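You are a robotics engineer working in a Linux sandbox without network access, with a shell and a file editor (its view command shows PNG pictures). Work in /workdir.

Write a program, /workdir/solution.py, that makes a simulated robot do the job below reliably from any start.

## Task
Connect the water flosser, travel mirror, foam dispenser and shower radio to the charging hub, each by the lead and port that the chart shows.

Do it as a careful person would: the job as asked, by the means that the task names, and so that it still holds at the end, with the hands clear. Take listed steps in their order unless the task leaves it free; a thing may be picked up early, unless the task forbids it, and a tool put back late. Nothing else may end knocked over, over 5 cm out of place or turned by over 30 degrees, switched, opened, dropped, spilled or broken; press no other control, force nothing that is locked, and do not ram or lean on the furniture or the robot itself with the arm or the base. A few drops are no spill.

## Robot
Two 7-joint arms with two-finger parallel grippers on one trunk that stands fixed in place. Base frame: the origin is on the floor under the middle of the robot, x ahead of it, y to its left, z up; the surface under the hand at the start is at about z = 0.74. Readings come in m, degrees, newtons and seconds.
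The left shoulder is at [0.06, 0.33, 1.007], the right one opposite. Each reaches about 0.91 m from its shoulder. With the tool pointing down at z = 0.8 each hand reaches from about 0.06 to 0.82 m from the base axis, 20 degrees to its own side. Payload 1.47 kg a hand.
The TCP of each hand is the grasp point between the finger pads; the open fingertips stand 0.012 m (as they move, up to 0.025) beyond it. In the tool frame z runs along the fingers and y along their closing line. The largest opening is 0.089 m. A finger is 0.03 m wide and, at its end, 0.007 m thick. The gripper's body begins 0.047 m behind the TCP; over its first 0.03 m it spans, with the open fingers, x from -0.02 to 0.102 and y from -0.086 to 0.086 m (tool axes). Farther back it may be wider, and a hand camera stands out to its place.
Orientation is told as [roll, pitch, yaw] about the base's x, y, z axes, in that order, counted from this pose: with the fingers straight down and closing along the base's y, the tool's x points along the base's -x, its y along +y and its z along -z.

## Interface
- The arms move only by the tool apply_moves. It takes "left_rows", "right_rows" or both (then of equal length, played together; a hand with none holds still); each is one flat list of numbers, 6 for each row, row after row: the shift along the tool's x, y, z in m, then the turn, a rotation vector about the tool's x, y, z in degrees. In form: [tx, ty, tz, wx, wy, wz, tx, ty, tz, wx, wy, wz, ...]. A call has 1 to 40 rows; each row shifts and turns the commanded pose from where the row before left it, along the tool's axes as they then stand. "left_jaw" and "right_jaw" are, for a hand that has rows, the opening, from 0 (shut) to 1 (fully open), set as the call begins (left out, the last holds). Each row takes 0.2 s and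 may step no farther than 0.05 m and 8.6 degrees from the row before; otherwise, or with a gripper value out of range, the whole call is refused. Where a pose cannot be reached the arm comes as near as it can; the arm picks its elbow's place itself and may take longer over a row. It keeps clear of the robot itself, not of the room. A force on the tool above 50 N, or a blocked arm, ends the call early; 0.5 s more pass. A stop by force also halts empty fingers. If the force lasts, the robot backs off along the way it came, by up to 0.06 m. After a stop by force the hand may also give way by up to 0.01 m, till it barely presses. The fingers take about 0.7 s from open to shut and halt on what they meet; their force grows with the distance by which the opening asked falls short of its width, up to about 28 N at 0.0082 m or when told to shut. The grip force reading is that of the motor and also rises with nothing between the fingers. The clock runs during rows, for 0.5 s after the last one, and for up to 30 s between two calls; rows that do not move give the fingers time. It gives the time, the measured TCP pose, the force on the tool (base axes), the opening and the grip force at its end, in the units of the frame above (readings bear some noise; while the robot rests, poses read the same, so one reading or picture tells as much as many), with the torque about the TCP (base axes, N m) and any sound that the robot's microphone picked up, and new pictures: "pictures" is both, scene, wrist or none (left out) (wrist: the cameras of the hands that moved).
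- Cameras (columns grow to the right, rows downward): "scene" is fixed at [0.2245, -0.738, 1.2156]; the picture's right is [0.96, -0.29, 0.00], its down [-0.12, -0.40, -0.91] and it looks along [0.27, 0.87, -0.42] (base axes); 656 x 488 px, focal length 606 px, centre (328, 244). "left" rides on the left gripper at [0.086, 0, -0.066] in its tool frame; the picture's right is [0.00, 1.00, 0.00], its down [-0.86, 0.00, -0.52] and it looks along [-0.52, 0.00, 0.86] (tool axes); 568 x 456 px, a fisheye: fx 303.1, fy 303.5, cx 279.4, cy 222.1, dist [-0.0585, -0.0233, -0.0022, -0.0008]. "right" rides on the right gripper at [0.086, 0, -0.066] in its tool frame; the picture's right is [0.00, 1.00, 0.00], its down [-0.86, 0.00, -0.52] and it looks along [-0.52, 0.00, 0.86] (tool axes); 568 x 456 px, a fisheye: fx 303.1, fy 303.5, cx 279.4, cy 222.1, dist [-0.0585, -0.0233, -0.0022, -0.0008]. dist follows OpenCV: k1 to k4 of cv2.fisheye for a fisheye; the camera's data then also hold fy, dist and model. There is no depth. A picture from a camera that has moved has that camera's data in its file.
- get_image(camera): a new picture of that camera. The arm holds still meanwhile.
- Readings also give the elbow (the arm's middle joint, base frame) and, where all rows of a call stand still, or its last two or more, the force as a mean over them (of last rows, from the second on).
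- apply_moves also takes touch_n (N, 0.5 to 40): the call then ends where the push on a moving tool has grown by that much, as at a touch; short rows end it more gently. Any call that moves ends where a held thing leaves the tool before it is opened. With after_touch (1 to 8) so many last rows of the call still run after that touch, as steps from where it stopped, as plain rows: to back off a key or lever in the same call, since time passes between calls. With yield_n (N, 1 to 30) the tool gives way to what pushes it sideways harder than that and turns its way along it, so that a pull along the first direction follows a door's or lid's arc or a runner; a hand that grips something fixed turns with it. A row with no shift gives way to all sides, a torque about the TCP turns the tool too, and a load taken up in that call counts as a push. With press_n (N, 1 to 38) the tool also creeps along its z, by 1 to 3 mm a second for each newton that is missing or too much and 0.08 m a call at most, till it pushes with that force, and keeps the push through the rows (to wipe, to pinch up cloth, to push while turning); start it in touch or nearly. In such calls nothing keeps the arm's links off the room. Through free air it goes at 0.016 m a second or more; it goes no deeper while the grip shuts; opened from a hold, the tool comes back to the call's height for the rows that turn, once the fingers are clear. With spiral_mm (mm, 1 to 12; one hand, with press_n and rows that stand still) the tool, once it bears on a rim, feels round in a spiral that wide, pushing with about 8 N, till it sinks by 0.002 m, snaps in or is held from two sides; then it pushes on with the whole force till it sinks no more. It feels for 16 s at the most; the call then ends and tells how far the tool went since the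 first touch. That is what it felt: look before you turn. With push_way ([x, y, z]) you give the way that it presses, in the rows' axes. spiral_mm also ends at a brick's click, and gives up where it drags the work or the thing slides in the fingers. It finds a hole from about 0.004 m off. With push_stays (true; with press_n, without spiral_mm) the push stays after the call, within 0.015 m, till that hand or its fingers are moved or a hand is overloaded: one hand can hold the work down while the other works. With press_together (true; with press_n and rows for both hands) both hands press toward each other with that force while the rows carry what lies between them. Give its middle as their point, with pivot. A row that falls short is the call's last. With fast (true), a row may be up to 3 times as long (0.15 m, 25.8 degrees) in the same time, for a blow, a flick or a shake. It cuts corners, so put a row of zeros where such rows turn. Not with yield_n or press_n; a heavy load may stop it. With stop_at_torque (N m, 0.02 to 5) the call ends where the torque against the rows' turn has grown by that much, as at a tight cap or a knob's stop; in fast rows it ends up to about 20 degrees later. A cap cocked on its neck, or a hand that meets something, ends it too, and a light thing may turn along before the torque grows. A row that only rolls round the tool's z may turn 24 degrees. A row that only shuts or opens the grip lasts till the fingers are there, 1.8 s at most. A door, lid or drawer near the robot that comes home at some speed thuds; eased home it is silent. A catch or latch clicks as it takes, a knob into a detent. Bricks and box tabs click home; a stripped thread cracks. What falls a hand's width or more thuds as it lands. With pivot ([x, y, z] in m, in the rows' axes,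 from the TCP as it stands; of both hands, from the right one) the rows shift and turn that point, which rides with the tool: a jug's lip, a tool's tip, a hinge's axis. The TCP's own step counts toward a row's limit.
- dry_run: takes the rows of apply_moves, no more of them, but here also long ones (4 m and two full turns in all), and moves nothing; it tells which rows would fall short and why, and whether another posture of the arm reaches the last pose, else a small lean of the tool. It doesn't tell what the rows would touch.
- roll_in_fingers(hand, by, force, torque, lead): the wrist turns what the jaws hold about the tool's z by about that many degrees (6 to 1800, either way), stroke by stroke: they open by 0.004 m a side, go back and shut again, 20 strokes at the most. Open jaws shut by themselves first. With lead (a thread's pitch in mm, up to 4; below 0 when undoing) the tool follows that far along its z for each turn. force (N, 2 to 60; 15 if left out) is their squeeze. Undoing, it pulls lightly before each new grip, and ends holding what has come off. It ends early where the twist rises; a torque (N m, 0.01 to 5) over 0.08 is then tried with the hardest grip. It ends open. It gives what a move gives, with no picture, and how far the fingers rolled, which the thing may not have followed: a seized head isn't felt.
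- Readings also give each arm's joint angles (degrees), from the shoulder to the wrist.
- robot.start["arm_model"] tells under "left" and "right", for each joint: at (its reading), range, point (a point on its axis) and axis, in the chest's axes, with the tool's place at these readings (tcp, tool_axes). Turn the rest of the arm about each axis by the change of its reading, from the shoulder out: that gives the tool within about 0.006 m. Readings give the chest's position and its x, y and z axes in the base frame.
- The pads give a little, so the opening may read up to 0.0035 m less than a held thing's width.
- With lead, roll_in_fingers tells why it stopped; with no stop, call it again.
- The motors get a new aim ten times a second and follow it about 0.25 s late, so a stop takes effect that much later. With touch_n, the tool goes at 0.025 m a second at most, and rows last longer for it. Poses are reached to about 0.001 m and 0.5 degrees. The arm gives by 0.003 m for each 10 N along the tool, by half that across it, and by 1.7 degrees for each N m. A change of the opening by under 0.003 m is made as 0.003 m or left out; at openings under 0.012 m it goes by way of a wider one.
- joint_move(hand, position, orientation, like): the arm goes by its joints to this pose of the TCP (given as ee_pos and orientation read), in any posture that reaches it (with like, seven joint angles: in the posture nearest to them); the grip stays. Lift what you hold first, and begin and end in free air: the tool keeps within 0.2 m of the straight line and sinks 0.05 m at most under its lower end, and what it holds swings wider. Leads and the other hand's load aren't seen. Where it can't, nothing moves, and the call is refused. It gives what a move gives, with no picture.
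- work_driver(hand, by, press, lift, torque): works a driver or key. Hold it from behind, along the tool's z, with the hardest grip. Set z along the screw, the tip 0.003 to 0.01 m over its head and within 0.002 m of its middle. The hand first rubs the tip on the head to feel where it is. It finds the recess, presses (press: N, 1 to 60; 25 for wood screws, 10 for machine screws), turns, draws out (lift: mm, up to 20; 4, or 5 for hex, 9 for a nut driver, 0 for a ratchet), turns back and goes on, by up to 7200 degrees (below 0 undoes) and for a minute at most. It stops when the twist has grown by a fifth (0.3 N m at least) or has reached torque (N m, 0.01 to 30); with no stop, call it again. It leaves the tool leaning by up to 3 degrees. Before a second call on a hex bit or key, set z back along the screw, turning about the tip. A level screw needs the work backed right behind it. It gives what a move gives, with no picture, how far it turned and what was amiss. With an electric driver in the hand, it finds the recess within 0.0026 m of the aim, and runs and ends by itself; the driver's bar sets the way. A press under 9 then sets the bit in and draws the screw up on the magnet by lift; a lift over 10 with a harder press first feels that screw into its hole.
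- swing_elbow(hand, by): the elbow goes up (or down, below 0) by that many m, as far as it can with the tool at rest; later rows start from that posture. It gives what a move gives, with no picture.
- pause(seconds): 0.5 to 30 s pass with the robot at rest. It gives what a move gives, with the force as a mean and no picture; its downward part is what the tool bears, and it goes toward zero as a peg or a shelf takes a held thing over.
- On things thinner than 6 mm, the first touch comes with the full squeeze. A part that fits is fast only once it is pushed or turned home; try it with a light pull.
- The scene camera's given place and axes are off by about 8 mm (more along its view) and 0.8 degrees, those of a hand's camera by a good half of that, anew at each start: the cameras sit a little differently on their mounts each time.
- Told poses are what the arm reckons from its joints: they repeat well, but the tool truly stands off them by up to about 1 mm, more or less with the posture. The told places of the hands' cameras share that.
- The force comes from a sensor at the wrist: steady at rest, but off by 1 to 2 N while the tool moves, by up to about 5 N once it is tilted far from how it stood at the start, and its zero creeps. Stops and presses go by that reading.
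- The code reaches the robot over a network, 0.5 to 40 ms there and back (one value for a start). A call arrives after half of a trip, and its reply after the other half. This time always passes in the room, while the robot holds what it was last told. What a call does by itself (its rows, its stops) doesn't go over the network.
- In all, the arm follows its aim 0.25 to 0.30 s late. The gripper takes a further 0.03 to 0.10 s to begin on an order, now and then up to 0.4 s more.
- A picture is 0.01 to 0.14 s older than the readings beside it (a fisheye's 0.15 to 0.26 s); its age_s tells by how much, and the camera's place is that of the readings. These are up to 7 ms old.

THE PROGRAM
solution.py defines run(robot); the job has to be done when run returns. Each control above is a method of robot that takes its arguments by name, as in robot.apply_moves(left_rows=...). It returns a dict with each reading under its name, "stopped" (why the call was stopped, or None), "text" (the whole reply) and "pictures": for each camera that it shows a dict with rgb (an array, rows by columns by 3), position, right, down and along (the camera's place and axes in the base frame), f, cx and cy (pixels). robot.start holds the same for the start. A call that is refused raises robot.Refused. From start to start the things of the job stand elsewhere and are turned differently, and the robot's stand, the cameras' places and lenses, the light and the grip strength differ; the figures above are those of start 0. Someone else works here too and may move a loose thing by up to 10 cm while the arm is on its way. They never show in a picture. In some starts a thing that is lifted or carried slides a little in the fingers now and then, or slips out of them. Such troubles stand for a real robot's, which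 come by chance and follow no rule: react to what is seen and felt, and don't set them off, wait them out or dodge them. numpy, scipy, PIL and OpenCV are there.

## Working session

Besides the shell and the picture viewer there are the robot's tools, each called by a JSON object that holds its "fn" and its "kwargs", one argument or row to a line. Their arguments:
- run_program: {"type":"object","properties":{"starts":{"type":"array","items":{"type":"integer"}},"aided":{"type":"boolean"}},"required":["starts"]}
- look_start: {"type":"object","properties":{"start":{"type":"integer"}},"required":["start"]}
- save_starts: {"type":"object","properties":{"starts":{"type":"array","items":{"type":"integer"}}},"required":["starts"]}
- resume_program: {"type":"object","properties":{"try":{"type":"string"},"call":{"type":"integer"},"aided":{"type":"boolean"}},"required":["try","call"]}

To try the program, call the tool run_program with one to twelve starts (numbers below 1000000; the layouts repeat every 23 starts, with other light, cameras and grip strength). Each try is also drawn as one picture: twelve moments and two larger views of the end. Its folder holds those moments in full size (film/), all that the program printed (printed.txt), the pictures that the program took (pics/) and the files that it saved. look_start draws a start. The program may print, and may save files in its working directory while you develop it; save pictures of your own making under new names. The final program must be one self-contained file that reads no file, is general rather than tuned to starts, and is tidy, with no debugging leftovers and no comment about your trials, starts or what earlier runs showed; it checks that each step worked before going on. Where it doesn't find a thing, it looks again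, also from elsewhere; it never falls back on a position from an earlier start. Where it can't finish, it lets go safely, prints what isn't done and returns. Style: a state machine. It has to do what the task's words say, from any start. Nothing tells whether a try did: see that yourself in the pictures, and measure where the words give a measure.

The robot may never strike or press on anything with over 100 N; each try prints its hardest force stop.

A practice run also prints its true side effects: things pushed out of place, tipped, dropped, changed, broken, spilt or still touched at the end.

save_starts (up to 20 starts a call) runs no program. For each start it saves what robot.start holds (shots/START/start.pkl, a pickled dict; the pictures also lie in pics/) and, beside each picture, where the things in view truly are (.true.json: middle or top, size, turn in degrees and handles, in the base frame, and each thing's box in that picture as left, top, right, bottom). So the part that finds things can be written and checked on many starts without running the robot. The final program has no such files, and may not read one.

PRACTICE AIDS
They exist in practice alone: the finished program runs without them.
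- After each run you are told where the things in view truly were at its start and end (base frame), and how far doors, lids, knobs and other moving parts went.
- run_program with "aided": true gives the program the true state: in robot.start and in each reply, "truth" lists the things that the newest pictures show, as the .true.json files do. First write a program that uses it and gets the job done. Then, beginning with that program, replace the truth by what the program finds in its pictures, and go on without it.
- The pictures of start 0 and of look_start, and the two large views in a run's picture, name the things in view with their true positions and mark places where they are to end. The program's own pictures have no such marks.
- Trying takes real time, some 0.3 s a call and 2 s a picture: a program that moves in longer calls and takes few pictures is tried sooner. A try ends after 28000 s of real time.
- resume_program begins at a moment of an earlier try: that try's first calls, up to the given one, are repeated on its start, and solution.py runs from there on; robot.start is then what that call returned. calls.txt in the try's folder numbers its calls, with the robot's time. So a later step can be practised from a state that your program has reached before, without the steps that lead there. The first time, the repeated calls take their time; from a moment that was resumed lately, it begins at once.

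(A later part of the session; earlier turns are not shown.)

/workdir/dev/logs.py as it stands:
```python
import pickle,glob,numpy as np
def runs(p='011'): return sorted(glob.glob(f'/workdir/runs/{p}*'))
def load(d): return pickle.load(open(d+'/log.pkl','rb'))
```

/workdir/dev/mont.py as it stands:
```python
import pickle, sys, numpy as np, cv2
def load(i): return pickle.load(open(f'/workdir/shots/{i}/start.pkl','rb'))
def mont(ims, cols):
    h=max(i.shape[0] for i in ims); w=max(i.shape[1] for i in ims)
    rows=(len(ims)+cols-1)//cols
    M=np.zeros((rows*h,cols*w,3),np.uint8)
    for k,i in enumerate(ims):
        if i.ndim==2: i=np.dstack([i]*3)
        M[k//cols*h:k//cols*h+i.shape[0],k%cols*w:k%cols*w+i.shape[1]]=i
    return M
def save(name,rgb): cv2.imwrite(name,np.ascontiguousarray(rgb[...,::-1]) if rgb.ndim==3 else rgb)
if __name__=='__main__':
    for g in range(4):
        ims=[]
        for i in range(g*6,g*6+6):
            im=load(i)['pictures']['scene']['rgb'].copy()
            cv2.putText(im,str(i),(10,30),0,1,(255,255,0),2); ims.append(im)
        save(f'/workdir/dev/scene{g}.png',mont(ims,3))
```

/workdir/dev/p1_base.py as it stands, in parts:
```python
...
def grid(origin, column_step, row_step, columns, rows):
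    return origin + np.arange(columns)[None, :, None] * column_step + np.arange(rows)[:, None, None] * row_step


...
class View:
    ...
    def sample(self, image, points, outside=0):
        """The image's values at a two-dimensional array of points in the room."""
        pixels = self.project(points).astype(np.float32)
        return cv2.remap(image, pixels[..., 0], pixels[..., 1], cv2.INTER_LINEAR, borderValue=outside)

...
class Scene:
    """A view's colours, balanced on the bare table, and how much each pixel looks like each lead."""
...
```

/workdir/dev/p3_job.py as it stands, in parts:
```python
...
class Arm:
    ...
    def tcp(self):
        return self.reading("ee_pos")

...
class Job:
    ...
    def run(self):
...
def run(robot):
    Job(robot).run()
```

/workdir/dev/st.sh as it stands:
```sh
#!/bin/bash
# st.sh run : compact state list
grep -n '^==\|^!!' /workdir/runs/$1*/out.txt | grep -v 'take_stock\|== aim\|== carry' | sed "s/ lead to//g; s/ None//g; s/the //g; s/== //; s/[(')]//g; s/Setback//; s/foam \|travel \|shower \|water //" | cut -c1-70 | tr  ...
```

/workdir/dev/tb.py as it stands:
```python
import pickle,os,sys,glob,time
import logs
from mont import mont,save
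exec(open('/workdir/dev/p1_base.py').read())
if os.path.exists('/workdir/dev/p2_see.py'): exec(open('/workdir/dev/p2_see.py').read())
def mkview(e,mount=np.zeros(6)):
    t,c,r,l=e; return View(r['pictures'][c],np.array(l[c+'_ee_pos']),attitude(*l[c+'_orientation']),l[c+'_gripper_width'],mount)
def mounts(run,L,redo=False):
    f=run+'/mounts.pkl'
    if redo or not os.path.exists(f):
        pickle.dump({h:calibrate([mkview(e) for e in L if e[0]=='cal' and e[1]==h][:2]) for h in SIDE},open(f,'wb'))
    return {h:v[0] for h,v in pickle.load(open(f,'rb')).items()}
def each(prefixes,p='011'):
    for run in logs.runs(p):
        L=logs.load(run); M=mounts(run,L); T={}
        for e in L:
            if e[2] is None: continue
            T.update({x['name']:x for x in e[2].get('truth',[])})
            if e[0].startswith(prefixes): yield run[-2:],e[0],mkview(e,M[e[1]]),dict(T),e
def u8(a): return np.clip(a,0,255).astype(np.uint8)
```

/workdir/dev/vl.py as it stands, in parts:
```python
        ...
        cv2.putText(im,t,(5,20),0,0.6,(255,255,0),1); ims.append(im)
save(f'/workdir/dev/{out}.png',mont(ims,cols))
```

{"fn": "run_program", "kwargs": {
  "starts": [32,23,25,27,34,42],
  "aided": true
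}}

```text
start 32: the program ran to its end; ended at 832 s after 589 calls; force stops 0; side effects: none; picture: runs/013_start32/film.png
truly, at the start (base frame, m): blue lead middle [0.548, -0.001, 0.745]; blue flat plug middle [0.665, -0.039, 0.745], turned -82.0 degrees; blue round plug middle [0.651, 0.064, 0.746], turned -82.0 degrees; red lead middle [0.486, 0.146, 0.743]; red flat plug middle [0.577, 0.061, 0.745], turned -108.0 degrees; red round plug middle [0.61, 0.16, 0.746], turned -108.0 degrees; green lead middle [0.538, -0.145, 0.743]; green flat plug middle [0.662, -0.13, 0.745], turned -108.0 degrees; green round plug middle [0.63, -0.229, 0.746], turned -108.0 degrees; orange lead middle [0.46, -0.315, 0.742]; orange flat plug middle [0.578, -0.275, 0.745], turned -96.0 degrees; orange round plug middle [0.567, -0.379, 0.746], turned -96.0 degrees; shower radio middle [0.75, -0.36, 0.798], turned -87.0 degrees; foam dispenser middle [0.768, -0.214, 0.815], turned -88.0 degrees; charging hub middle [0.758, -0.043, 0.763], turned -88.0 degrees
truly, at the end (base frame, m): blue lead middle [0.667, 0.077, 0.792]; blue flat plug middle [0.704, -0.023, 0.768], turned -89.0 degrees; blue round plug middle [0.697, 0.232, 0.768], turned -74.0 degrees; red lead middle [0.593, 0.063, 0.754]; red flat plug middle [0.705, 0.013, 0.768], turned -90.0 degrees; red round plug middle [0.706, 0.116, 0.768], turned -90.0 degrees; green lead middle [0.593, -0.157, 0.752]; green flat plug middle [0.704, -0.095, 0.767], turned -90.0 degrees; green round plug middle [0.705, -0.216, 0.768], turned -90.0 degrees; orange lead middle [0.621, -0.21, 0.758]; orange flat plug middle [0.704, -0.059, 0.768], turned -89.0 degrees; orange round plug middle [0.704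, -0.361, 0.767], turned -91.0 degrees; shower radio middle [0.769, -0.361, 0.798], turned -90.0 degrees; water flosser middle [0.761, 0.249, 0.835], turned -76.0 degrees; foam dispenser middle [0.769, -0.216, 0.815], turned -90.0 degrees
Setback: the plug of the red lead to the travel mirror has shifted in the fingers
Setback: the water flosser is not where it was
Not done: blue lead to the water flosser.
tries [2, 2, 1, 2, 1, 1, 1, 1] setbacks 2 real 987

start 23: the program ran to its end; ended at 883 s after 628 calls; force stops 0; side effects: none; picture: runs/013_start23/film.png
truly, at the start (base frame, m): blue lead middle [0.424, 0.164, 0.744]; blue flat plug middle [0.527, 0.121, 0.745], turned -98.0 degrees; blue round plug middle [0.542, 0.224, 0.746], turned -98.0 degrees; red lead middle [0.379, 0.311, 0.743]; red flat plug middle [0.471, 0.227, 0.745], turned -108.0 degrees; red round plug middle [0.503, 0.326, 0.746], turned -108.0 degrees; green lead middle [0.448, -0.126, 0.744]; green flat plug middle [0.519, -0.023, 0.745], turned -60.0 degrees; green round plug middle [0.572, -0.113, 0.746], turned -60.0 degrees; orange lead middle [0.392, -0.192, 0.743]; orange flat plug middle [0.515, -0.179, 0.745], turned -110.0 degrees; orange round plug middle [0.482, -0.279, 0.746], turned -109.0 degrees; shower radio middle [0.655, -0.23, 0.798], turned -101.0 degrees; foam dispenser middle [0.667, -0.106, 0.815], turned -87.0 degrees; travel mirror middle [0.669, 0.225, 0.835], turned -90.0 degrees; water flosser middle [0.664, 0.344, 0.835], turned -91.0 degrees
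truly, at the end (base frame, m): blue lead middle [0.533, 0.156, 0.785]; blue flat plug middle [0.604, 0.061, 0.767], turned -90.0 degrees; blue round plug middle [0.597, 0.313, 0.768], turned -73.0 degrees; red lead middle [0.492, 0.161, 0.753]; red flat plug middle [0.603, 0.098, 0.767], turned -91.0 degrees; red round plug middle [0.604, 0.225, 0.768], turned -90.0 degrees; green lead middle [0.493, -0.059, 0.752]; green flat plug middle [0.605, -0.011, 0.767], turned -90.0 degrees; green round plug middle [0.605, -0.106, 0.767], turned -90.0 degrees; orange lead middle [0.509, -0.103, 0.754]; orange flat plug middle [0.605, 0.025, 0.768], turned -88.0 degrees; orange round plug middle [0.605, -0.23, 0.768], turned -91.0 degrees; water flosser middle [0.659, 0.331, 0.835], turned -73.0 degrees; travel mirror middle [0.669, 0.225, 0.835], turned -90.0 degrees; shower radio middle [0.67, -0.231, 0.798], turned -90.0 degrees; foam dispenser middle [0.67, -0.106, 0.815], turned -90.0 degrees
Setback: the water flosser is not where it was
Not done: blue lead to the water flosser.
tries [1, 1, 2, 2, 2, 1, 2, 1] setbacks 1 real 1064

start 25: the program ran to its end; ended at 643 s after 471 calls; force stops 0; side effects: none; picture: runs/013_start25/film.png
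truly, at the start (base frame, m): blue lead middle [0.483, -0.11, 0.744]; blue flat plug middle [0.603, -0.076, 0.745], turned -51.0 degrees; blue round plug middle [0.535, 0.003, 0.746], turned -50.0 degrees; red lead middle [0.436, 0.148, 0.743]; red flat plug middle [0.559, 0.129, 0.745], turned -74.0 degrees; red round plug middle [0.532, 0.229, 0.746], turned -74.0 degrees; green lead middle [0.451, -0.151, 0.743]; green flat plug middle [0.575, -0.137, 0.745], turned -107.0 degrees; green round plug middle [0.542, -0.235, 0.746], turned -108.0 degrees; orange lead middle [0.477, -0.389, 0.743]; orange flat plug middle [0.563, -0.3, 0.745], turned -69.0 degrees; orange round plug middle [0.601, -0.397, 0.746], turned -69.0 degrees; shower radio middle [0.703, -0.421, 0.798], turned -103.0 degrees; foam dispenser middle [0.71, -0.266, 0.815], turned -97.0 degrees; travel mirror middle [0.701, 0.069, 0.835], turned -83.0 degrees; water flosser middle [0.698, 0.21, 0.835], turned -85.0 degrees
truly, at the end (base frame, m): blue lead middle [0.581, 0.046, 0.76]; blue flat plug middle [0.655, -0.081, 0.768], turned -90.0 degrees; blue round plug middle [0.655, 0.209, 0.768], turned -90.0 degrees; red lead middle [0.543, 0.017, 0.754]; red flat plug middle [0.655, -0.045, 0.768], turned -92.0 degrees; red round plug middle [0.654, 0.07, 0.768], turned -90.0 degrees; green lead middle [0.569, -0.159, 0.754]; green flat plug middle [0.655, -0.153, 0.768], turned -91.0 degrees; green round plug middle [0.655, -0.266, 0.768], turned -91.0 degrees; orange lead middle [0.575, -0.268, 0.756]; orange flat plug middle [0.655, -0.117, 0.768], turned -90.0 degrees; orange round plug middle [0.655, -0.421, 0.767], turned -90.0 degrees; shower radio middle [0.719, -0.421, 0.798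], turned -90.0 degrees; foam dispenser middle [0.719, -0.266, 0.815], turned -90.0 degrees; water flosser middle [0.72, 0.209, 0.835], turned -90.0 degrees
Done: all four leads are plugged in at both ends.
tries [1, 1, 1, 1, 1, 1, 1, 1] setbacks 0 real 730

start 27: the program ran to its end; ended at 957 s after 661 calls; force stops 0; side effects: none; picture: runs/013_start27/film.png
truly, at the start (base frame, m): blue lead middle [0.486, 0.149, 0.743]; blue flat plug middle [0.555, 0.046, 0.745], turned -122.0 degrees; blue round plug middle [0.61, 0.134, 0.746], turned -122.0 degrees; red lead middle [0.526, 0.361, 0.743]; red flat plug middle [0.627, 0.288, 0.745], turned -101.0 degrees; red round plug middle [0.647, 0.39, 0.746], turned -101.0 degrees; green lead middle [0.538, -0.026, 0.744]; green flat plug middle [0.645, 0.052, 0.745], turned -88.0 degrees; green round plug middle [0.649, -0.052, 0.746], turned -88.0 degrees; orange lead middle [0.519, -0.114, 0.743]; orange flat plug middle [0.642, -0.137, 0.745], turned -126.0 degrees; orange round plug middle [0.581, -0.222, 0.746], turned -126.0 degrees; travel mirror middle [0.766, 0.243, 0.835], turned -86.0 degrees; charging hub middle [0.749, 0.06, 0.763], turned -87.0 degrees; water flosser middle [0.749, 0.371, 0.835], turned -88.0 degrees
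truly, at the end (base frame, m): blue lead middle [0.618, 0.224, 0.756]; blue flat plug middle [0.705, 0.079, 0.768], turned -92.0 degrees; blue round plug middle [0.704, 0.37, 0.768], turned -89.0 degrees; red lead middle [0.594, 0.178, 0.752]; red flat plug middle [0.705, 0.114, 0.768], turned -90.0 degrees; red round plug middle [0.704, 0.243, 0.768], turned -90.0 degrees; green lead middle [0.65, 0.035, 0.774]; green flat plug middle [0.705, 0.006, 0.767], turned -90.0 degrees; green round plug middle [0.711, -0.044, 0.768], turned -142.0 degrees; orange lead middle [0.624, -0.11, 0.754]; orange flat plug middle [0.705, 0.041, 0.768], turned -88.0 degrees; orange round plug middle [0.704, -0.263, 0.767], turned -90.0 degrees; water flosser middle [0.769, 0.371, 0.835], turned -90.0 degrees; shower radio middle [0.769, -0.264, 0.798], turned -90.0 degrees; travel mirror middle [0.77, 0.243, 0.835], turned -90.0 degrees
Setback: no plug that is still needed is in sight
Setback: no plug that is still needed is in sight
Not done: green lead to the foam dispenser.
tries [1, 1, 1, 1, 5, 1, 1, 7] setbacks 2 real 1295

start 34: the program ran to its end; ended at 702 s after 501 calls; force stops 0; side effects: none; picture: runs/013_start34/film.png
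truly, at the start (base frame, m): blue lead middle [0.518, 0.155, 0.743]; blue flat plug middle [0.643, 0.135, 0.745], turned -74.0 degrees; blue round plug middle [0.611, 0.235, 0.746], turned -78.0 degrees; red lead middle [0.501, 0.428, 0.743]; red flat plug middle [0.561, 0.319, 0.745], turned -126.0 degrees; red round plug middle [0.623, 0.402, 0.746], turned -126.0 degrees; green lead middle [0.468, 0.137, 0.744]; green flat plug middle [0.587, 0.174, 0.745], turned -99.0 degrees; green round plug middle [0.572, 0.07, 0.746], turned -94.0 degrees; orange lead middle [0.531, -0.123, 0.743]; orange flat plug middle [0.654, -0.143, 0.745], turned -124.0 degrees; orange round plug middle [0.596, -0.229, 0.746], turned -124.0 degrees
truly, at the end (base frame, m): blue lead middle [0.618, 0.271, 0.753]; blue flat plug middle [0.703, 0.124, 0.767], turned -95.0 degrees; blue round plug middle [0.704, 0.414, 0.768], turned -90.0 degrees; red lead middle [0.637, 0.16, 0.763]; red flat plug middle [0.704, 0.157, 0.767], turned -88.0 degrees; red round plug middle [0.705, 0.26, 0.768], turned -89.0 degrees; green lead middle [0.607, 0.022, 0.753]; green flat plug middle [0.705, 0.05, 0.768], turned -91.0 degrees; green round plug middle [0.705, -0.075, 0.768], turned -91.0 degrees; orange lead middle [0.622, -0.062, 0.758]; orange flat plug middle [0.705, 0.086, 0.768], turned -89.0 degrees; orange round plug middle [0.704, -0.213, 0.768], turned -90.0 degrees; water flosser middle [0.77, 0.414, 0.835], turned -90.0 degrees; travel mirror middle [0.77, 0.26, 0.835], turned -90.0 degrees; shower radio middle [0.769, -0.213, 0.798], turned -90.0 degrees
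Done: all four leads are plugged in at both ends.
tries [1, 1, 1, 1, 1, 1, 2, 1] setbacks 0 real 914

start 42: the program ran to its end; ended at 992 s after 727 calls; force stops 0; side effects: none; picture: runs/013_start42/film.png
truly, at the start (base frame, m): blue lead middle [0.454, 0.1, 0.744]; blue flat plug middle [0.537, 0.004, 0.745], turned -113.0 degrees; blue round plug middle [0.58, 0.11, 0.746], turned -112.0 degrees; red lead middle [0.493, 0.44, 0.743]; red flat plug middle [0.593, 0.367, 0.745], turned -101.0 degrees; red round plug middle [0.614, 0.469, 0.746], turned -101.0 degrees; green lead middle [0.449, -0.012, 0.743]; green flat plug middle [0.535, 0.094, 0.745], turned -61.0 degrees; green round plug middle [0.574, -0.042, 0.746], turned -76.0 degrees; orange lead middle [0.45, -0.219, 0.743]; orange flat plug middle [0.555, -0.153, 0.745], turned -83.0 degrees; orange round plug middle [0.569, -0.257, 0.746], turned -83.0 degrees; foam dispenser middle [0.693, -0.053, 0.815], turned -88.0 degrees; water flosser middle [0.699, 0.393, 0.835], turned -87.0 degrees; travel mirror middle [0.719, 0.275, 0.835], turned -90.0 degrees; shower radio middle [0.705, -0.19, 0.798], turned -93.0 degrees
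truly, at the end (base frame, m): blue lead middle [0.527, 0.16, 0.748]; blue flat plug middle [0.648, 0.144, 0.767], turned -98.0 degrees; blue round plug middle [0.613, 0.169, 0.746], turned -112.0 degrees; red lead middle [0.541, 0.228, 0.755]; red flat plug middle [0.651, 0.179, 0.769], turned -96.0 degrees; red round plug middle [0.655, 0.276, 0.768], turned -90.0 degrees; green lead middle [0.536, 0.009, 0.752]; green flat plug middle [0.638, 0.073, 0.768], turned -98.0 degrees; green round plug middle [0.655, -0.055, 0.768], turned -90.0 degrees; orange lead middle [0.566, -0.04, 0.759]; orange flat plug middle [0.642, 0.107, 0.768], turned -95.0 degrees; orange round plug middle [0.654, -0.191, 0.768], turned -91.0 degrees; water flosser middle [0.72, 0.393, 0.835], turned -90.0 degrees; travel mirror middle [0.719, 0.276, 0.835], turned -90.0 degrees; shower radio middle [0.719, -0.191, 0.798], turned -89.0 degrees
Setback: the fingers missed the blue lead to the water flosser
Setback: the left arm was held up on its way
Setback: the left arm was held up on its way
Setback: the charging hub is not where it was
Not done: red lead to port 1; blue lead to port 2; blue lead to the water flosser; orange lead to port 3; green lead to port 4.
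tries [2, 1, 2, 4, 2, 1, 3, 1] setbacks 4 real 1146
```

```bash
cd /workdir/dev; for k in 32 23 27 42 34; do echo "$k:"; ./st.sh 013_start$k | sed 's/.*seat;//' ; done; ls ../runs/013_start32/film | head -20 | tr '\n' ' '; cat > ends.py <<'EOF'
import sys,glob,cv2,numpy as np
from mont import *
from PIL import Image
ims=[]
for r in sys.argv[2:]:
    d=glob.glob(f'/workdir/runs/{r}*')[0]; f=sorted(glob.glob(d+'/film/*'))
    im=np.array(Image.open(f[-1]).convert('RGB'))[130:,130:]; im=np.clip(im*(120/im.mean()),0,255).astype(np.uint8).copy()
    cv2.putText(im,r,(5,20),0,0.6,(255,255,0),1); ims.append(im)
save('/workdir/dev/a.png',mont(ims,int(sys.argv[1])))
EOF
python ends.py 3 013_start32 013_start23 013_start27 013_start42 013_start34 013_start25
```

```text
32:
126:grasp green port 4, 1;143:insert green port 4, 1;172:grasp green dispenser, 1;189:insert green dispenser, 1;216:grasp blue port 2, 1;233:insert blue port 2, 1;261:grasp blue flosser, 1;279:insert blue flosser, 1;306:grasp orange port 3, 1;324:insert orange port 3, 1;361:grasp orange radio, 1;378:insert orange radio, 1;407:grasp red port 1, 1;424:insert red port 1, 1;455:grasp red mirror, 1;470:!! plug of red mirror has shifted in fingers;471:lay_down red mirror, 1;495:grasp red mirror, 2;512:insert red mirror, 2;533:push_home red port 1, 2;577:!! flosser is not where it was;578:survey blue flosser, 2;594:survey blue flosser, 2;609:survey blue flosser, 2;638:finish blue flosser, 2;
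23:
122:grasp green port 4, 1;139:insert green port 4, 1;172:grasp green dispenser, 1;189:insert green dispenser, 1;220:grasp orange port 3, 1;238:insert orange port 3, 1;274:grasp orange radio, 1;291:insert orange radio, 1;320:grasp blue port 2, 1;337:insert blue port 2, 1;368:grasp blue flosser, 1;386:insert blue flosser, 1;416:grasp red port 1, 1;434:insert red port 1, 1;454:push_home blue port 2, 2;486:push_home orange port 3, 2;518:push_home green port 4, 2;564:grasp red mirror, 1;581:insert red mirror, 1;617:!! flosser is not where it was;618:survey blue flosser, 2;634:survey blue flosser, 2;649:survey blue flosser, 2;678:finish blue flosser, 2;
27:
125:grasp red port 1, 1;143:insert red port 1, 1;177:grasp red mirror, 1;195:insert red mirror, 1;221:grasp green port 4, 1;238:insert green port 4, 1;266:grasp green dispenser, 1;283:insert green dispenser, 1;309:grasp blue port 2, 1;327:insert blue port 2, 1;361:grasp blue flosser, 1;379:insert blue flosser, 1;411:grasp orange port 3, 1;421:lay_down orange port 3, 1;444:grasp orange port 3, 2;462:insert orange port 3, 2;503:push_home orange port 3, 3;534:push_home orange port 3, 4;565:push_home orange port 3, 5;605:grasp orange radio, 1;622:insert orange radio, 1;667:!! no plug that is still needed is in sight;701:!! no plug that is still needed is in sight;711:finish orange radio, 1;
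42:
122:grasp green port 4, 1;139:insert green port 4, 1;164:grasp green dispenser, 1;181:insert green dispenser, 1;213:grasp red port 1, 1;231:insert red port 1, 1;264:grasp red mirror, 1;282:insert red mirror, 1;315:grasp blue port 2, 1;333:insert blue port 2, 1;360:grasp orange port 3, 1;378:insert orange port 3, 1;410:grasp blue flosser, 1;421:!! fingers missed blue flosser;446:grasp orange radio, 1;463:insert orange radio, 1;497:grasp blue flosser, 2;507:lay_down blue flosser, 2;531:grasp blue flosser, 3;545:!! left arm was held up on its way;546:lay_down blue flosser, 3;560:push_home red port 1, 2;590:push_home blue port 2, 2;621:push_home orange port 3, 2;652:push_home green port 4, 2;693:grasp blue flosser, 4;707:!! left arm was held up on its way;708:lay_down blue flosser, 4;733:!! charging hub is not where it was;734:survey green port 4, 3;750:survey green port 4, 3;765:survey green port 4, 3;786:finish green port 4, 3;
34:
128:grasp red port 1, 1;146:insert red port 1, 1;179:grasp red mirror, 1;197:insert red mirror, 1;227:grasp green port 4, 1;245:insert green port 4, 1;270:grasp green dispenser, 1;288:insert green dispenser, 1;318:grasp blue port 2, 1;335:insert blue port 2, 1;360:push_home green port 4, 2;399:grasp blue flosser, 1;417:insert blue flosser, 1;448:grasp orange port 3, 1;466:insert orange port 3, 1;504:grasp orange radio, 1;521:insert orange radio, 1;542:finish orange radio, 1;
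00_0s.png 01_37s.png 02_62s.png 03_104s.png 04_153s.png 05_196s.png 06_269s.png 07_339s.png 08_477s.png 09_654s.png 10_726s.png 11_832s.png 
```

View /workdir/dev/a.png

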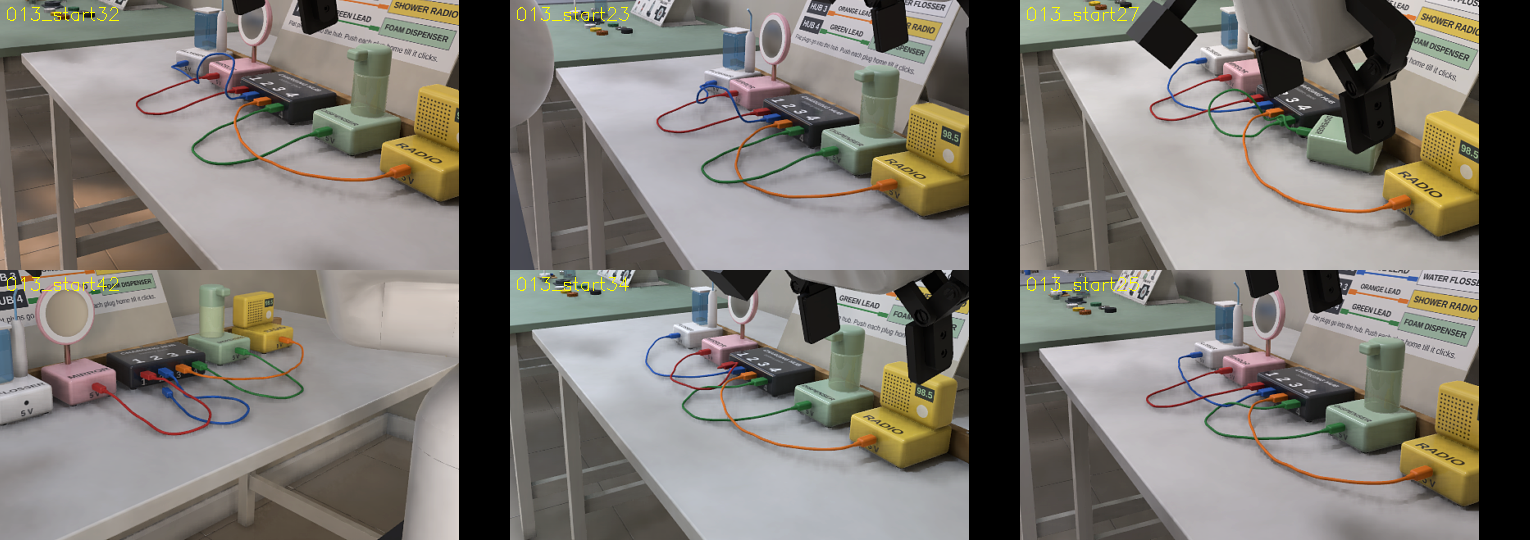

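```bash
cd /workdir/dev
cat > seq.py <<'EOF'
from tb import *
# seq.py out cols step run[:i,j..] ... : top-down mosaics of the overviews; up = +x, left = +y
out,cols,step=sys.argv[1],int(sys.argv[2]),float(sys.argv[3])/1000; ims=[]
for a in sys.argv[4:]:
    r,_,sel=a.partition(':')
    V=[(t,v) for k,t,v,T,e in each(('take_stock',),r) if abs(abs(v.tcp[1])-0.22)<0.008]; V=list(zip(V[::2],V[1::2]))
    idx=[int(i) for i in sel.split(',')] if sel else range(len(V))
    for i in idx:
        (t,l),(_,rr)=V[i]; fx=V[0][0][1].tcp[0]+0.12
        P=grid(np.array([fx+0.05,0.5,0.748]),-step*Y,-step*X,int(0.98/step),int(0.33/step))
        A=[v.sample(v.rgb/Scene(v).white*190,P) for v in (l,rr)]
        im=u8(np.where((P[...,1]>0)[...,None],A[0],A[1])).copy()
        cv2.putText(im,f"{r[-2:]} #{i} after {t.partition(' ')[2]}",(5,im.shape[0]-6),0,0.45,(0,0,0),1); ims.append(im)
save(f'/workdir/dev/{out}.png',mont(ims,cols))
EOF
python seq.py a 3 1.9 013_start32:0,3,4,5,6,7,8,9,10 013_start23:0,4,5,6,7,11; python seq.py b 3 1.9 013_start27:0,2,3,4,6,7,8,11,12 013_start42:0,2,3,4,5,6,7,9,10
```

```text
(no output)
```

View /workdir/dev/a.png

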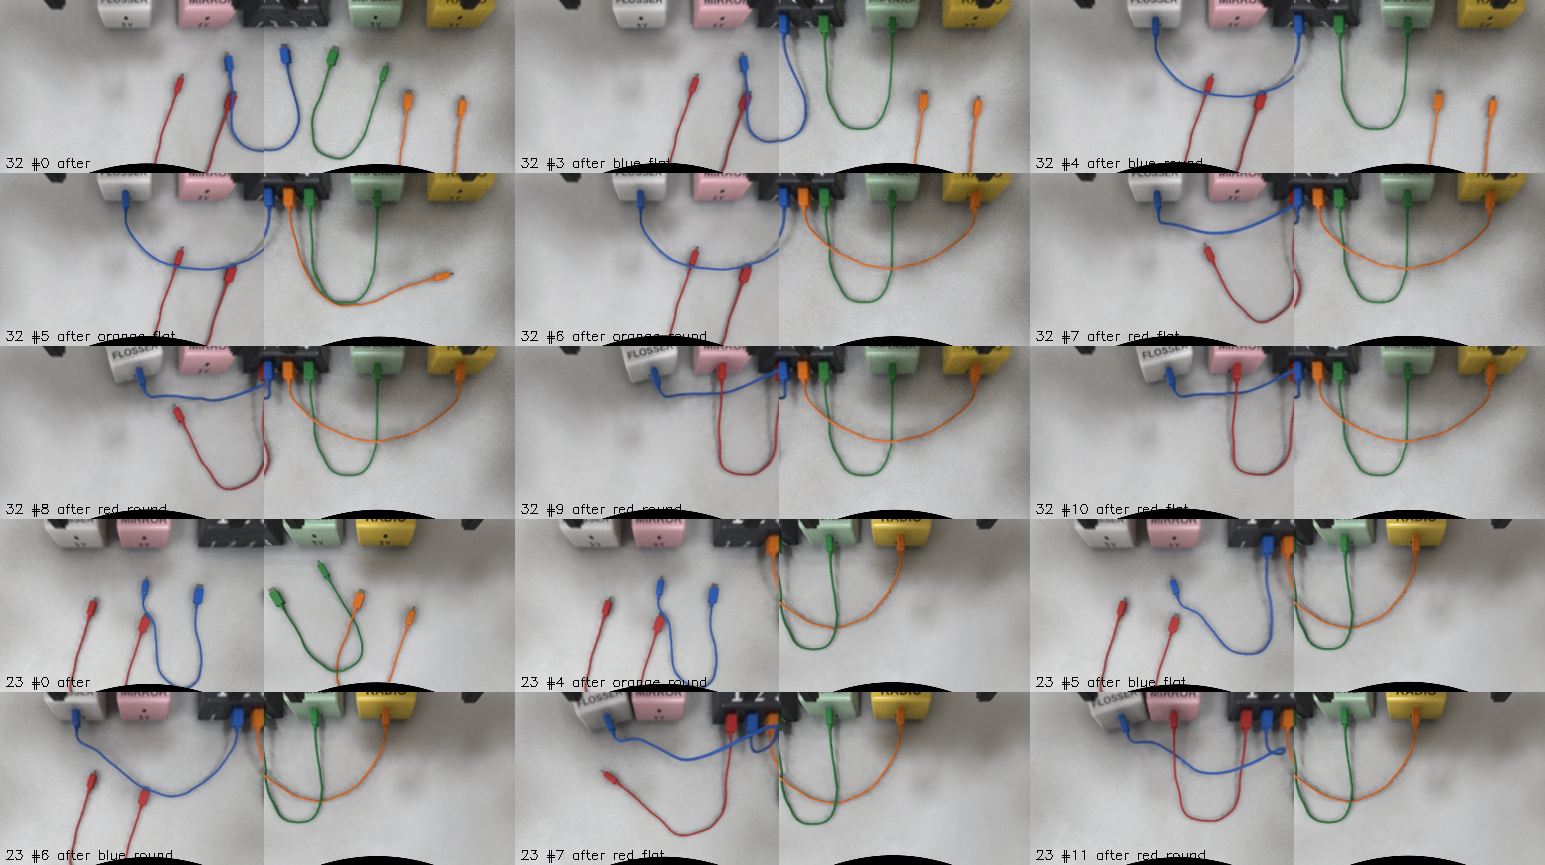

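View /workdir/dev/b.png

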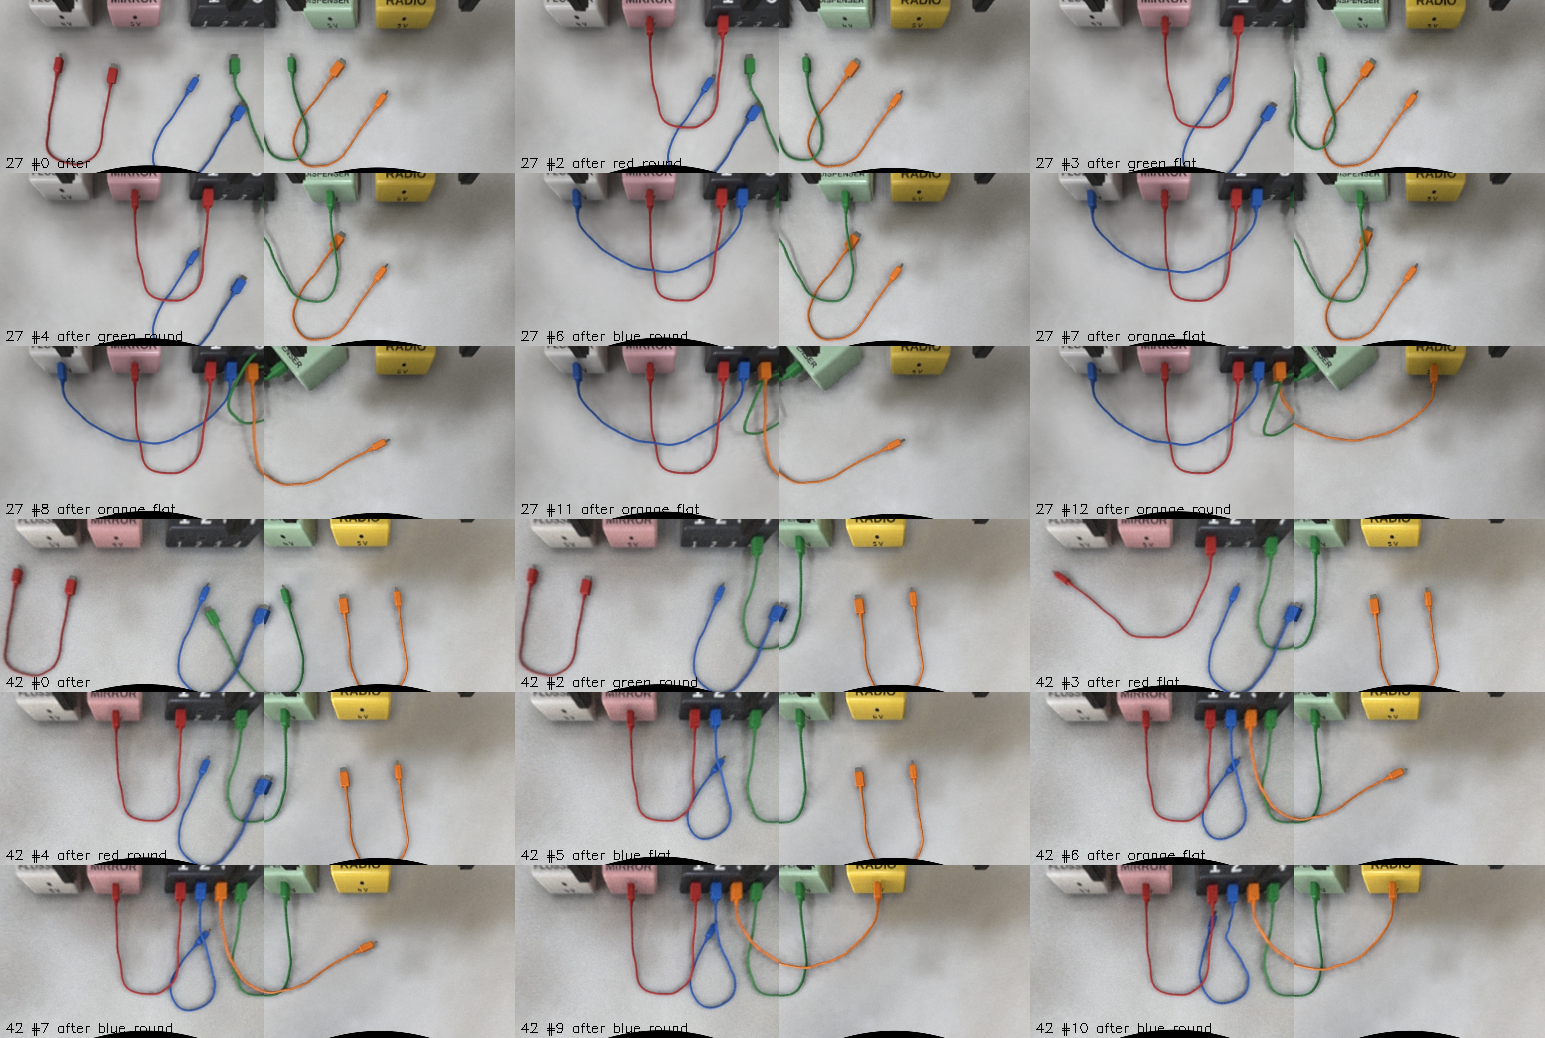

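```bash
cd /workdir/runs; f() { sed -n "$2" 013_start$1/out.txt | sed 's/the force on the tool changed.*/TOUCH/; s/ \(green\|red\|blue\|orange\) \(flat\|round\)//; s/press.press_step/ps/; s/ease_off.press_step/eo/; s/stopped in row//' | cut -c1-150; }; echo 32; f 32 463,470p; echo 34; f 34 366,385p; echo 27 orange; f 27 470,492p
```

```text
32
593.9 grasp.shift.move l [0.6079, 0.1553, 0.7693] [-0.1, -15.2, 24.7] F [-0.2, 0.2, 1.0] w 0.0288  
595.5 grasp.rest l [0.6087, 0.1529, 0.7705] [-0.3, -15.4, 24.8] F [2.3, -1.4, 0.7] w 0.0131  
596.8 grasp.holds_well.rest l [0.6086, 0.1528, 0.7705] [-0.3, -15.4, 24.8] F [2.5, -1.3, 0.9] w 0.0131  
   PIC 66 grasp.holds_well left ([0.619, 0.157, 0.747], 25.0, 90)
== carry ('red lead to the travel mirror', 1)
603.6 carry.move l [0.6754, 0.1186, 0.7907] [0.0, -14.2, -0.1] F [-0.7, 1.5, 0.9] w 0.0029  
605.0 carry.settle l [0.676, 0.1166, 0.7926] [0.2, -15.2, -0.1] F [-0.9, 2.6, 0.8] w 0.0029  
!! Setback('the plug of the red lead to the travel mirror has shifted in the fingers')
34
486.4 push_home.ps l [0.6655, 0.0497, 0.7864] [-0.3, -14.8, 0.8] F [-0.2, 0.0, 0.0] w 0.0072  
487.7 push_home.ps l [0.6666, 0.0498, 0.7863] [0.1, -15.0, 0.6] F [-2.4, -0.2, 0.3] w 0.0072  
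489.0 push_home.ps l [0.6691, 0.0491, 0.786] [0.1, -14.9, 0.6] F [-3.7, -0.2, 0.6] w 0.0072  
490.3 push_home.ps l [0.6695, 0.0489, 0.7859] [0.0, -14.8, 0.0] F [-9.4, 1.6, 1.3] w 0.0072  
491.7 push_home.ps l [0.6697, 0.0481, 0.7858] [0.2, -14.6, 0.8] F [-15.3, 2.8, 3.1] w 0.0072  
493.0 push_home.ps l [0.67, 0.0481, 0.786] [0.2, -14.6, 0.1] F [-20.4, 3.8, 3.5] w 0.0076  
494.3 push_home.ps l [0.6707, 0.0484, 0.7859] [0.0, -14.4, 0.4] F [-25.4, 5.0, 4.4] w 0.0076  
495.6 push_home.ps l [0.6707, 0.0486, 0.7857] [0.0, -14.8, 0.4] F [-31.1, 6.2, 5.5] w 0.0076  
497.0 push_home.ps l [0.6708, 0.0486, 0.7859] [0.1, -14.6, 0.4] F [-35.7, 6.7, 5.7] w 0.0076  
498.9 push_home.ps l [0.6708, 0.0486, 0.7855] [0.0, -14.9, 0.5] F [-43.2, 8.7, 6.4] w 0.0068  
500.2 push_home.eo l [0.6705, 0.0494, 0.7861] [-0.5, -15.7, 0.5] F [-22.3, 0.6, -0.2] w 0.0068  
501.5 push_home.eo l [0.6704, 0.0506, 0.79] [-0.1, -16.2, 1.0] F [-9.2, -1.0, 0.5] w 0.004  
502.8 push_home.eo l [0.6707, 0.0514, 0.7906] [-0.1, -15.3, 0.4] F [-1.8, -2.3, -1.1] w 0.004  
504.1 push_home.let_go.rest l [0.6724, 0.054, 0.7919] [-0.1, -15.4, 0.9] F [0.1, -0.2, 0.0] w 0.026  
505.2 push_home.let_go.shift.move l [0.672, 0.055, 0.8213] [-0.1, -15.3, 0.9] F [-0.1, -0.2, -0.4] w 0.026  
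== take_stock ('green lead to port 4', 2)
507.1 take_stock.look_over_table.park l [0.5292, 0.0545, 0.9583] [0.0, -15.6, 0.7] F [-0.2, -0.4, -0.2] w 0.026  
509.4 take_stock.look_over_table.park.take_posture l [0.4595, 0.4207, 1.0005] [-0.1, -15.2, 0.0] F [0.1, 0.2, -0.3] w 0.026  
511.4 take_stock.look_over_table.move l [0.6, 0.219, 0.9385] [0.0, 0.2, 0.1] F [-0.2, -0.4, 0.0] w 0.0888  
512.7 take_stock.look_over_table.rest l [0.6, 0.2191, 0.9385] [-0.1, 0.1, 0.1] F [-0.1, -0.2, -0.2] w 0.0888  
27 orange
616.9 insert.ps r [0.6925, 0.0454, 0.7916] [-0.1, -14.6, 0.2] F [-19.6, -6.0, 4.6] w 0.0168  
618.3 insert.ps r [0.6929, 0.0455, 0.7917] [-0.4, -14.4, 0.1] F [-26.3, -7.9, 5.8] w 0.0168  
619.6 insert.ps r [0.6929, 0.0453, 0.7916] [0.0, -14.6, 0.3] F [-29.7, -8.7, 5.3] w 0.0173  
621.0 insert.ps r [0.6947, 0.0452, 0.7919] [-0.1, -14.6, 0.0] F [-32.6, -8.8, 5.4] w 0.0168  
622.3 insert.ps r [0.6957, 0.0452, 0.7917] [0.2, -15.1, 0.2] F [-35.3, -8.5, 5.9] w 0.0173  
623.7 insert.ps r [0.6963, 0.0454, 0.7919] [0.0, -14.6, 0.1] F [-41.2, -10.5, 6.2] w 0.0173  
625.0 insert.eo r [0.6958, 0.0451, 0.7915] [0.4, -15.8, 0.1] F [-20.9, -1.6, -0.7] w 0.0173  
626.4 insert.eo r [0.6954, 0.0416, 0.7914] [0.3, -16.0, -0.5] F [-7.0, 1.4, -3.2] w 0.0173  
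627.8 insert.eo r [0.6957, 0.0409, 0.7918] [0.0, -15.2, -0.4] F [-2.0, 1.3, -3.8] w 0.0173  
644.7 insert r [0.6945, 0.0414, 0.8] [-2.5, -14.8, 0.3] F [-7.0, -1.0, -6.4] w 0.0173  ['the right tool went since the first touch: [-0.001, 0.0007, 0
646.1 insert.ps r [0.6948, 0.0408, 0.7987] [-0.4, -14.3, 0.0] F [-12.7, -4.2, -5.7] w 0.0173  
647.5 insert.ps r [0.6949, 0.041, 0.7969] [-0.5, -14.5, 0.2] F [-18.6, -5.9, -5.0] w 0.0173  
648.8 insert.ps r [0.6953, 0.0412, 0.7948] [0.1, -14.9, 0.0] F [-22.1, -6.2, -5.5] w 0.0173  
650.2 insert.ps r [0.6957, 0.0412, 0.793] [0.0, -14.5, 0.2] F [-26.5, -6.6, -6.0] w 0.0173  
651.5 insert.ps r [0.6961, 0.0413, 0.7925] [0.0, -15.0, 0.3] F [-31.3, -8.1, -4.6] w 0.0173  
652.9 insert.ps r [0.6964, 0.0417, 0.7927] [-0.4, -14.6, 0.1] F [-38.3, -11.1, -1.3] w 0.0173  
654.2 insert.ps r [0.6965, 0.0416, 0.7927] [0.0, -14.8, -0.1] F [-43.9, -12.6, 0.0] w 0.0173  
655.6 insert.eo r [0.6961, 0.0413, 0.7923] [0.4, -15.6, -0.1] F [-27.7, -4.5, -4.9] w 0.0173  
657.0 insert.eo r [0.6953, 0.0405, 0.7942] [0.7, -16.3, -0.1] F [-12.1, 1.8, -5.4] w 0.0173  
658.3 insert.eo r [0.6949, 0.0393, 0.796] [0.5, -15.7, -0.4] F [-5.9, 1.6, -5.0] w 0.0173  
659.7 insert.eo r [0.6954, 0.0372, 0.7959] [-0.4, -15.0, -0.3] F [-4.0, -0.3, -3.8] w 0.0168  
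661.0 insert.eo r [0.6951, 0.0367, 0.7963] [0.1, -15.5, 0.0] F [-3.0, -0.4, -5.3] w 0.0168  
663.3 insert.let_go.rest r [0.6943, 0.0367, 0.7952] [0.0, -15.0, 0.1] F [-0.2, -0.9, 0.3] w 0.0259  
```

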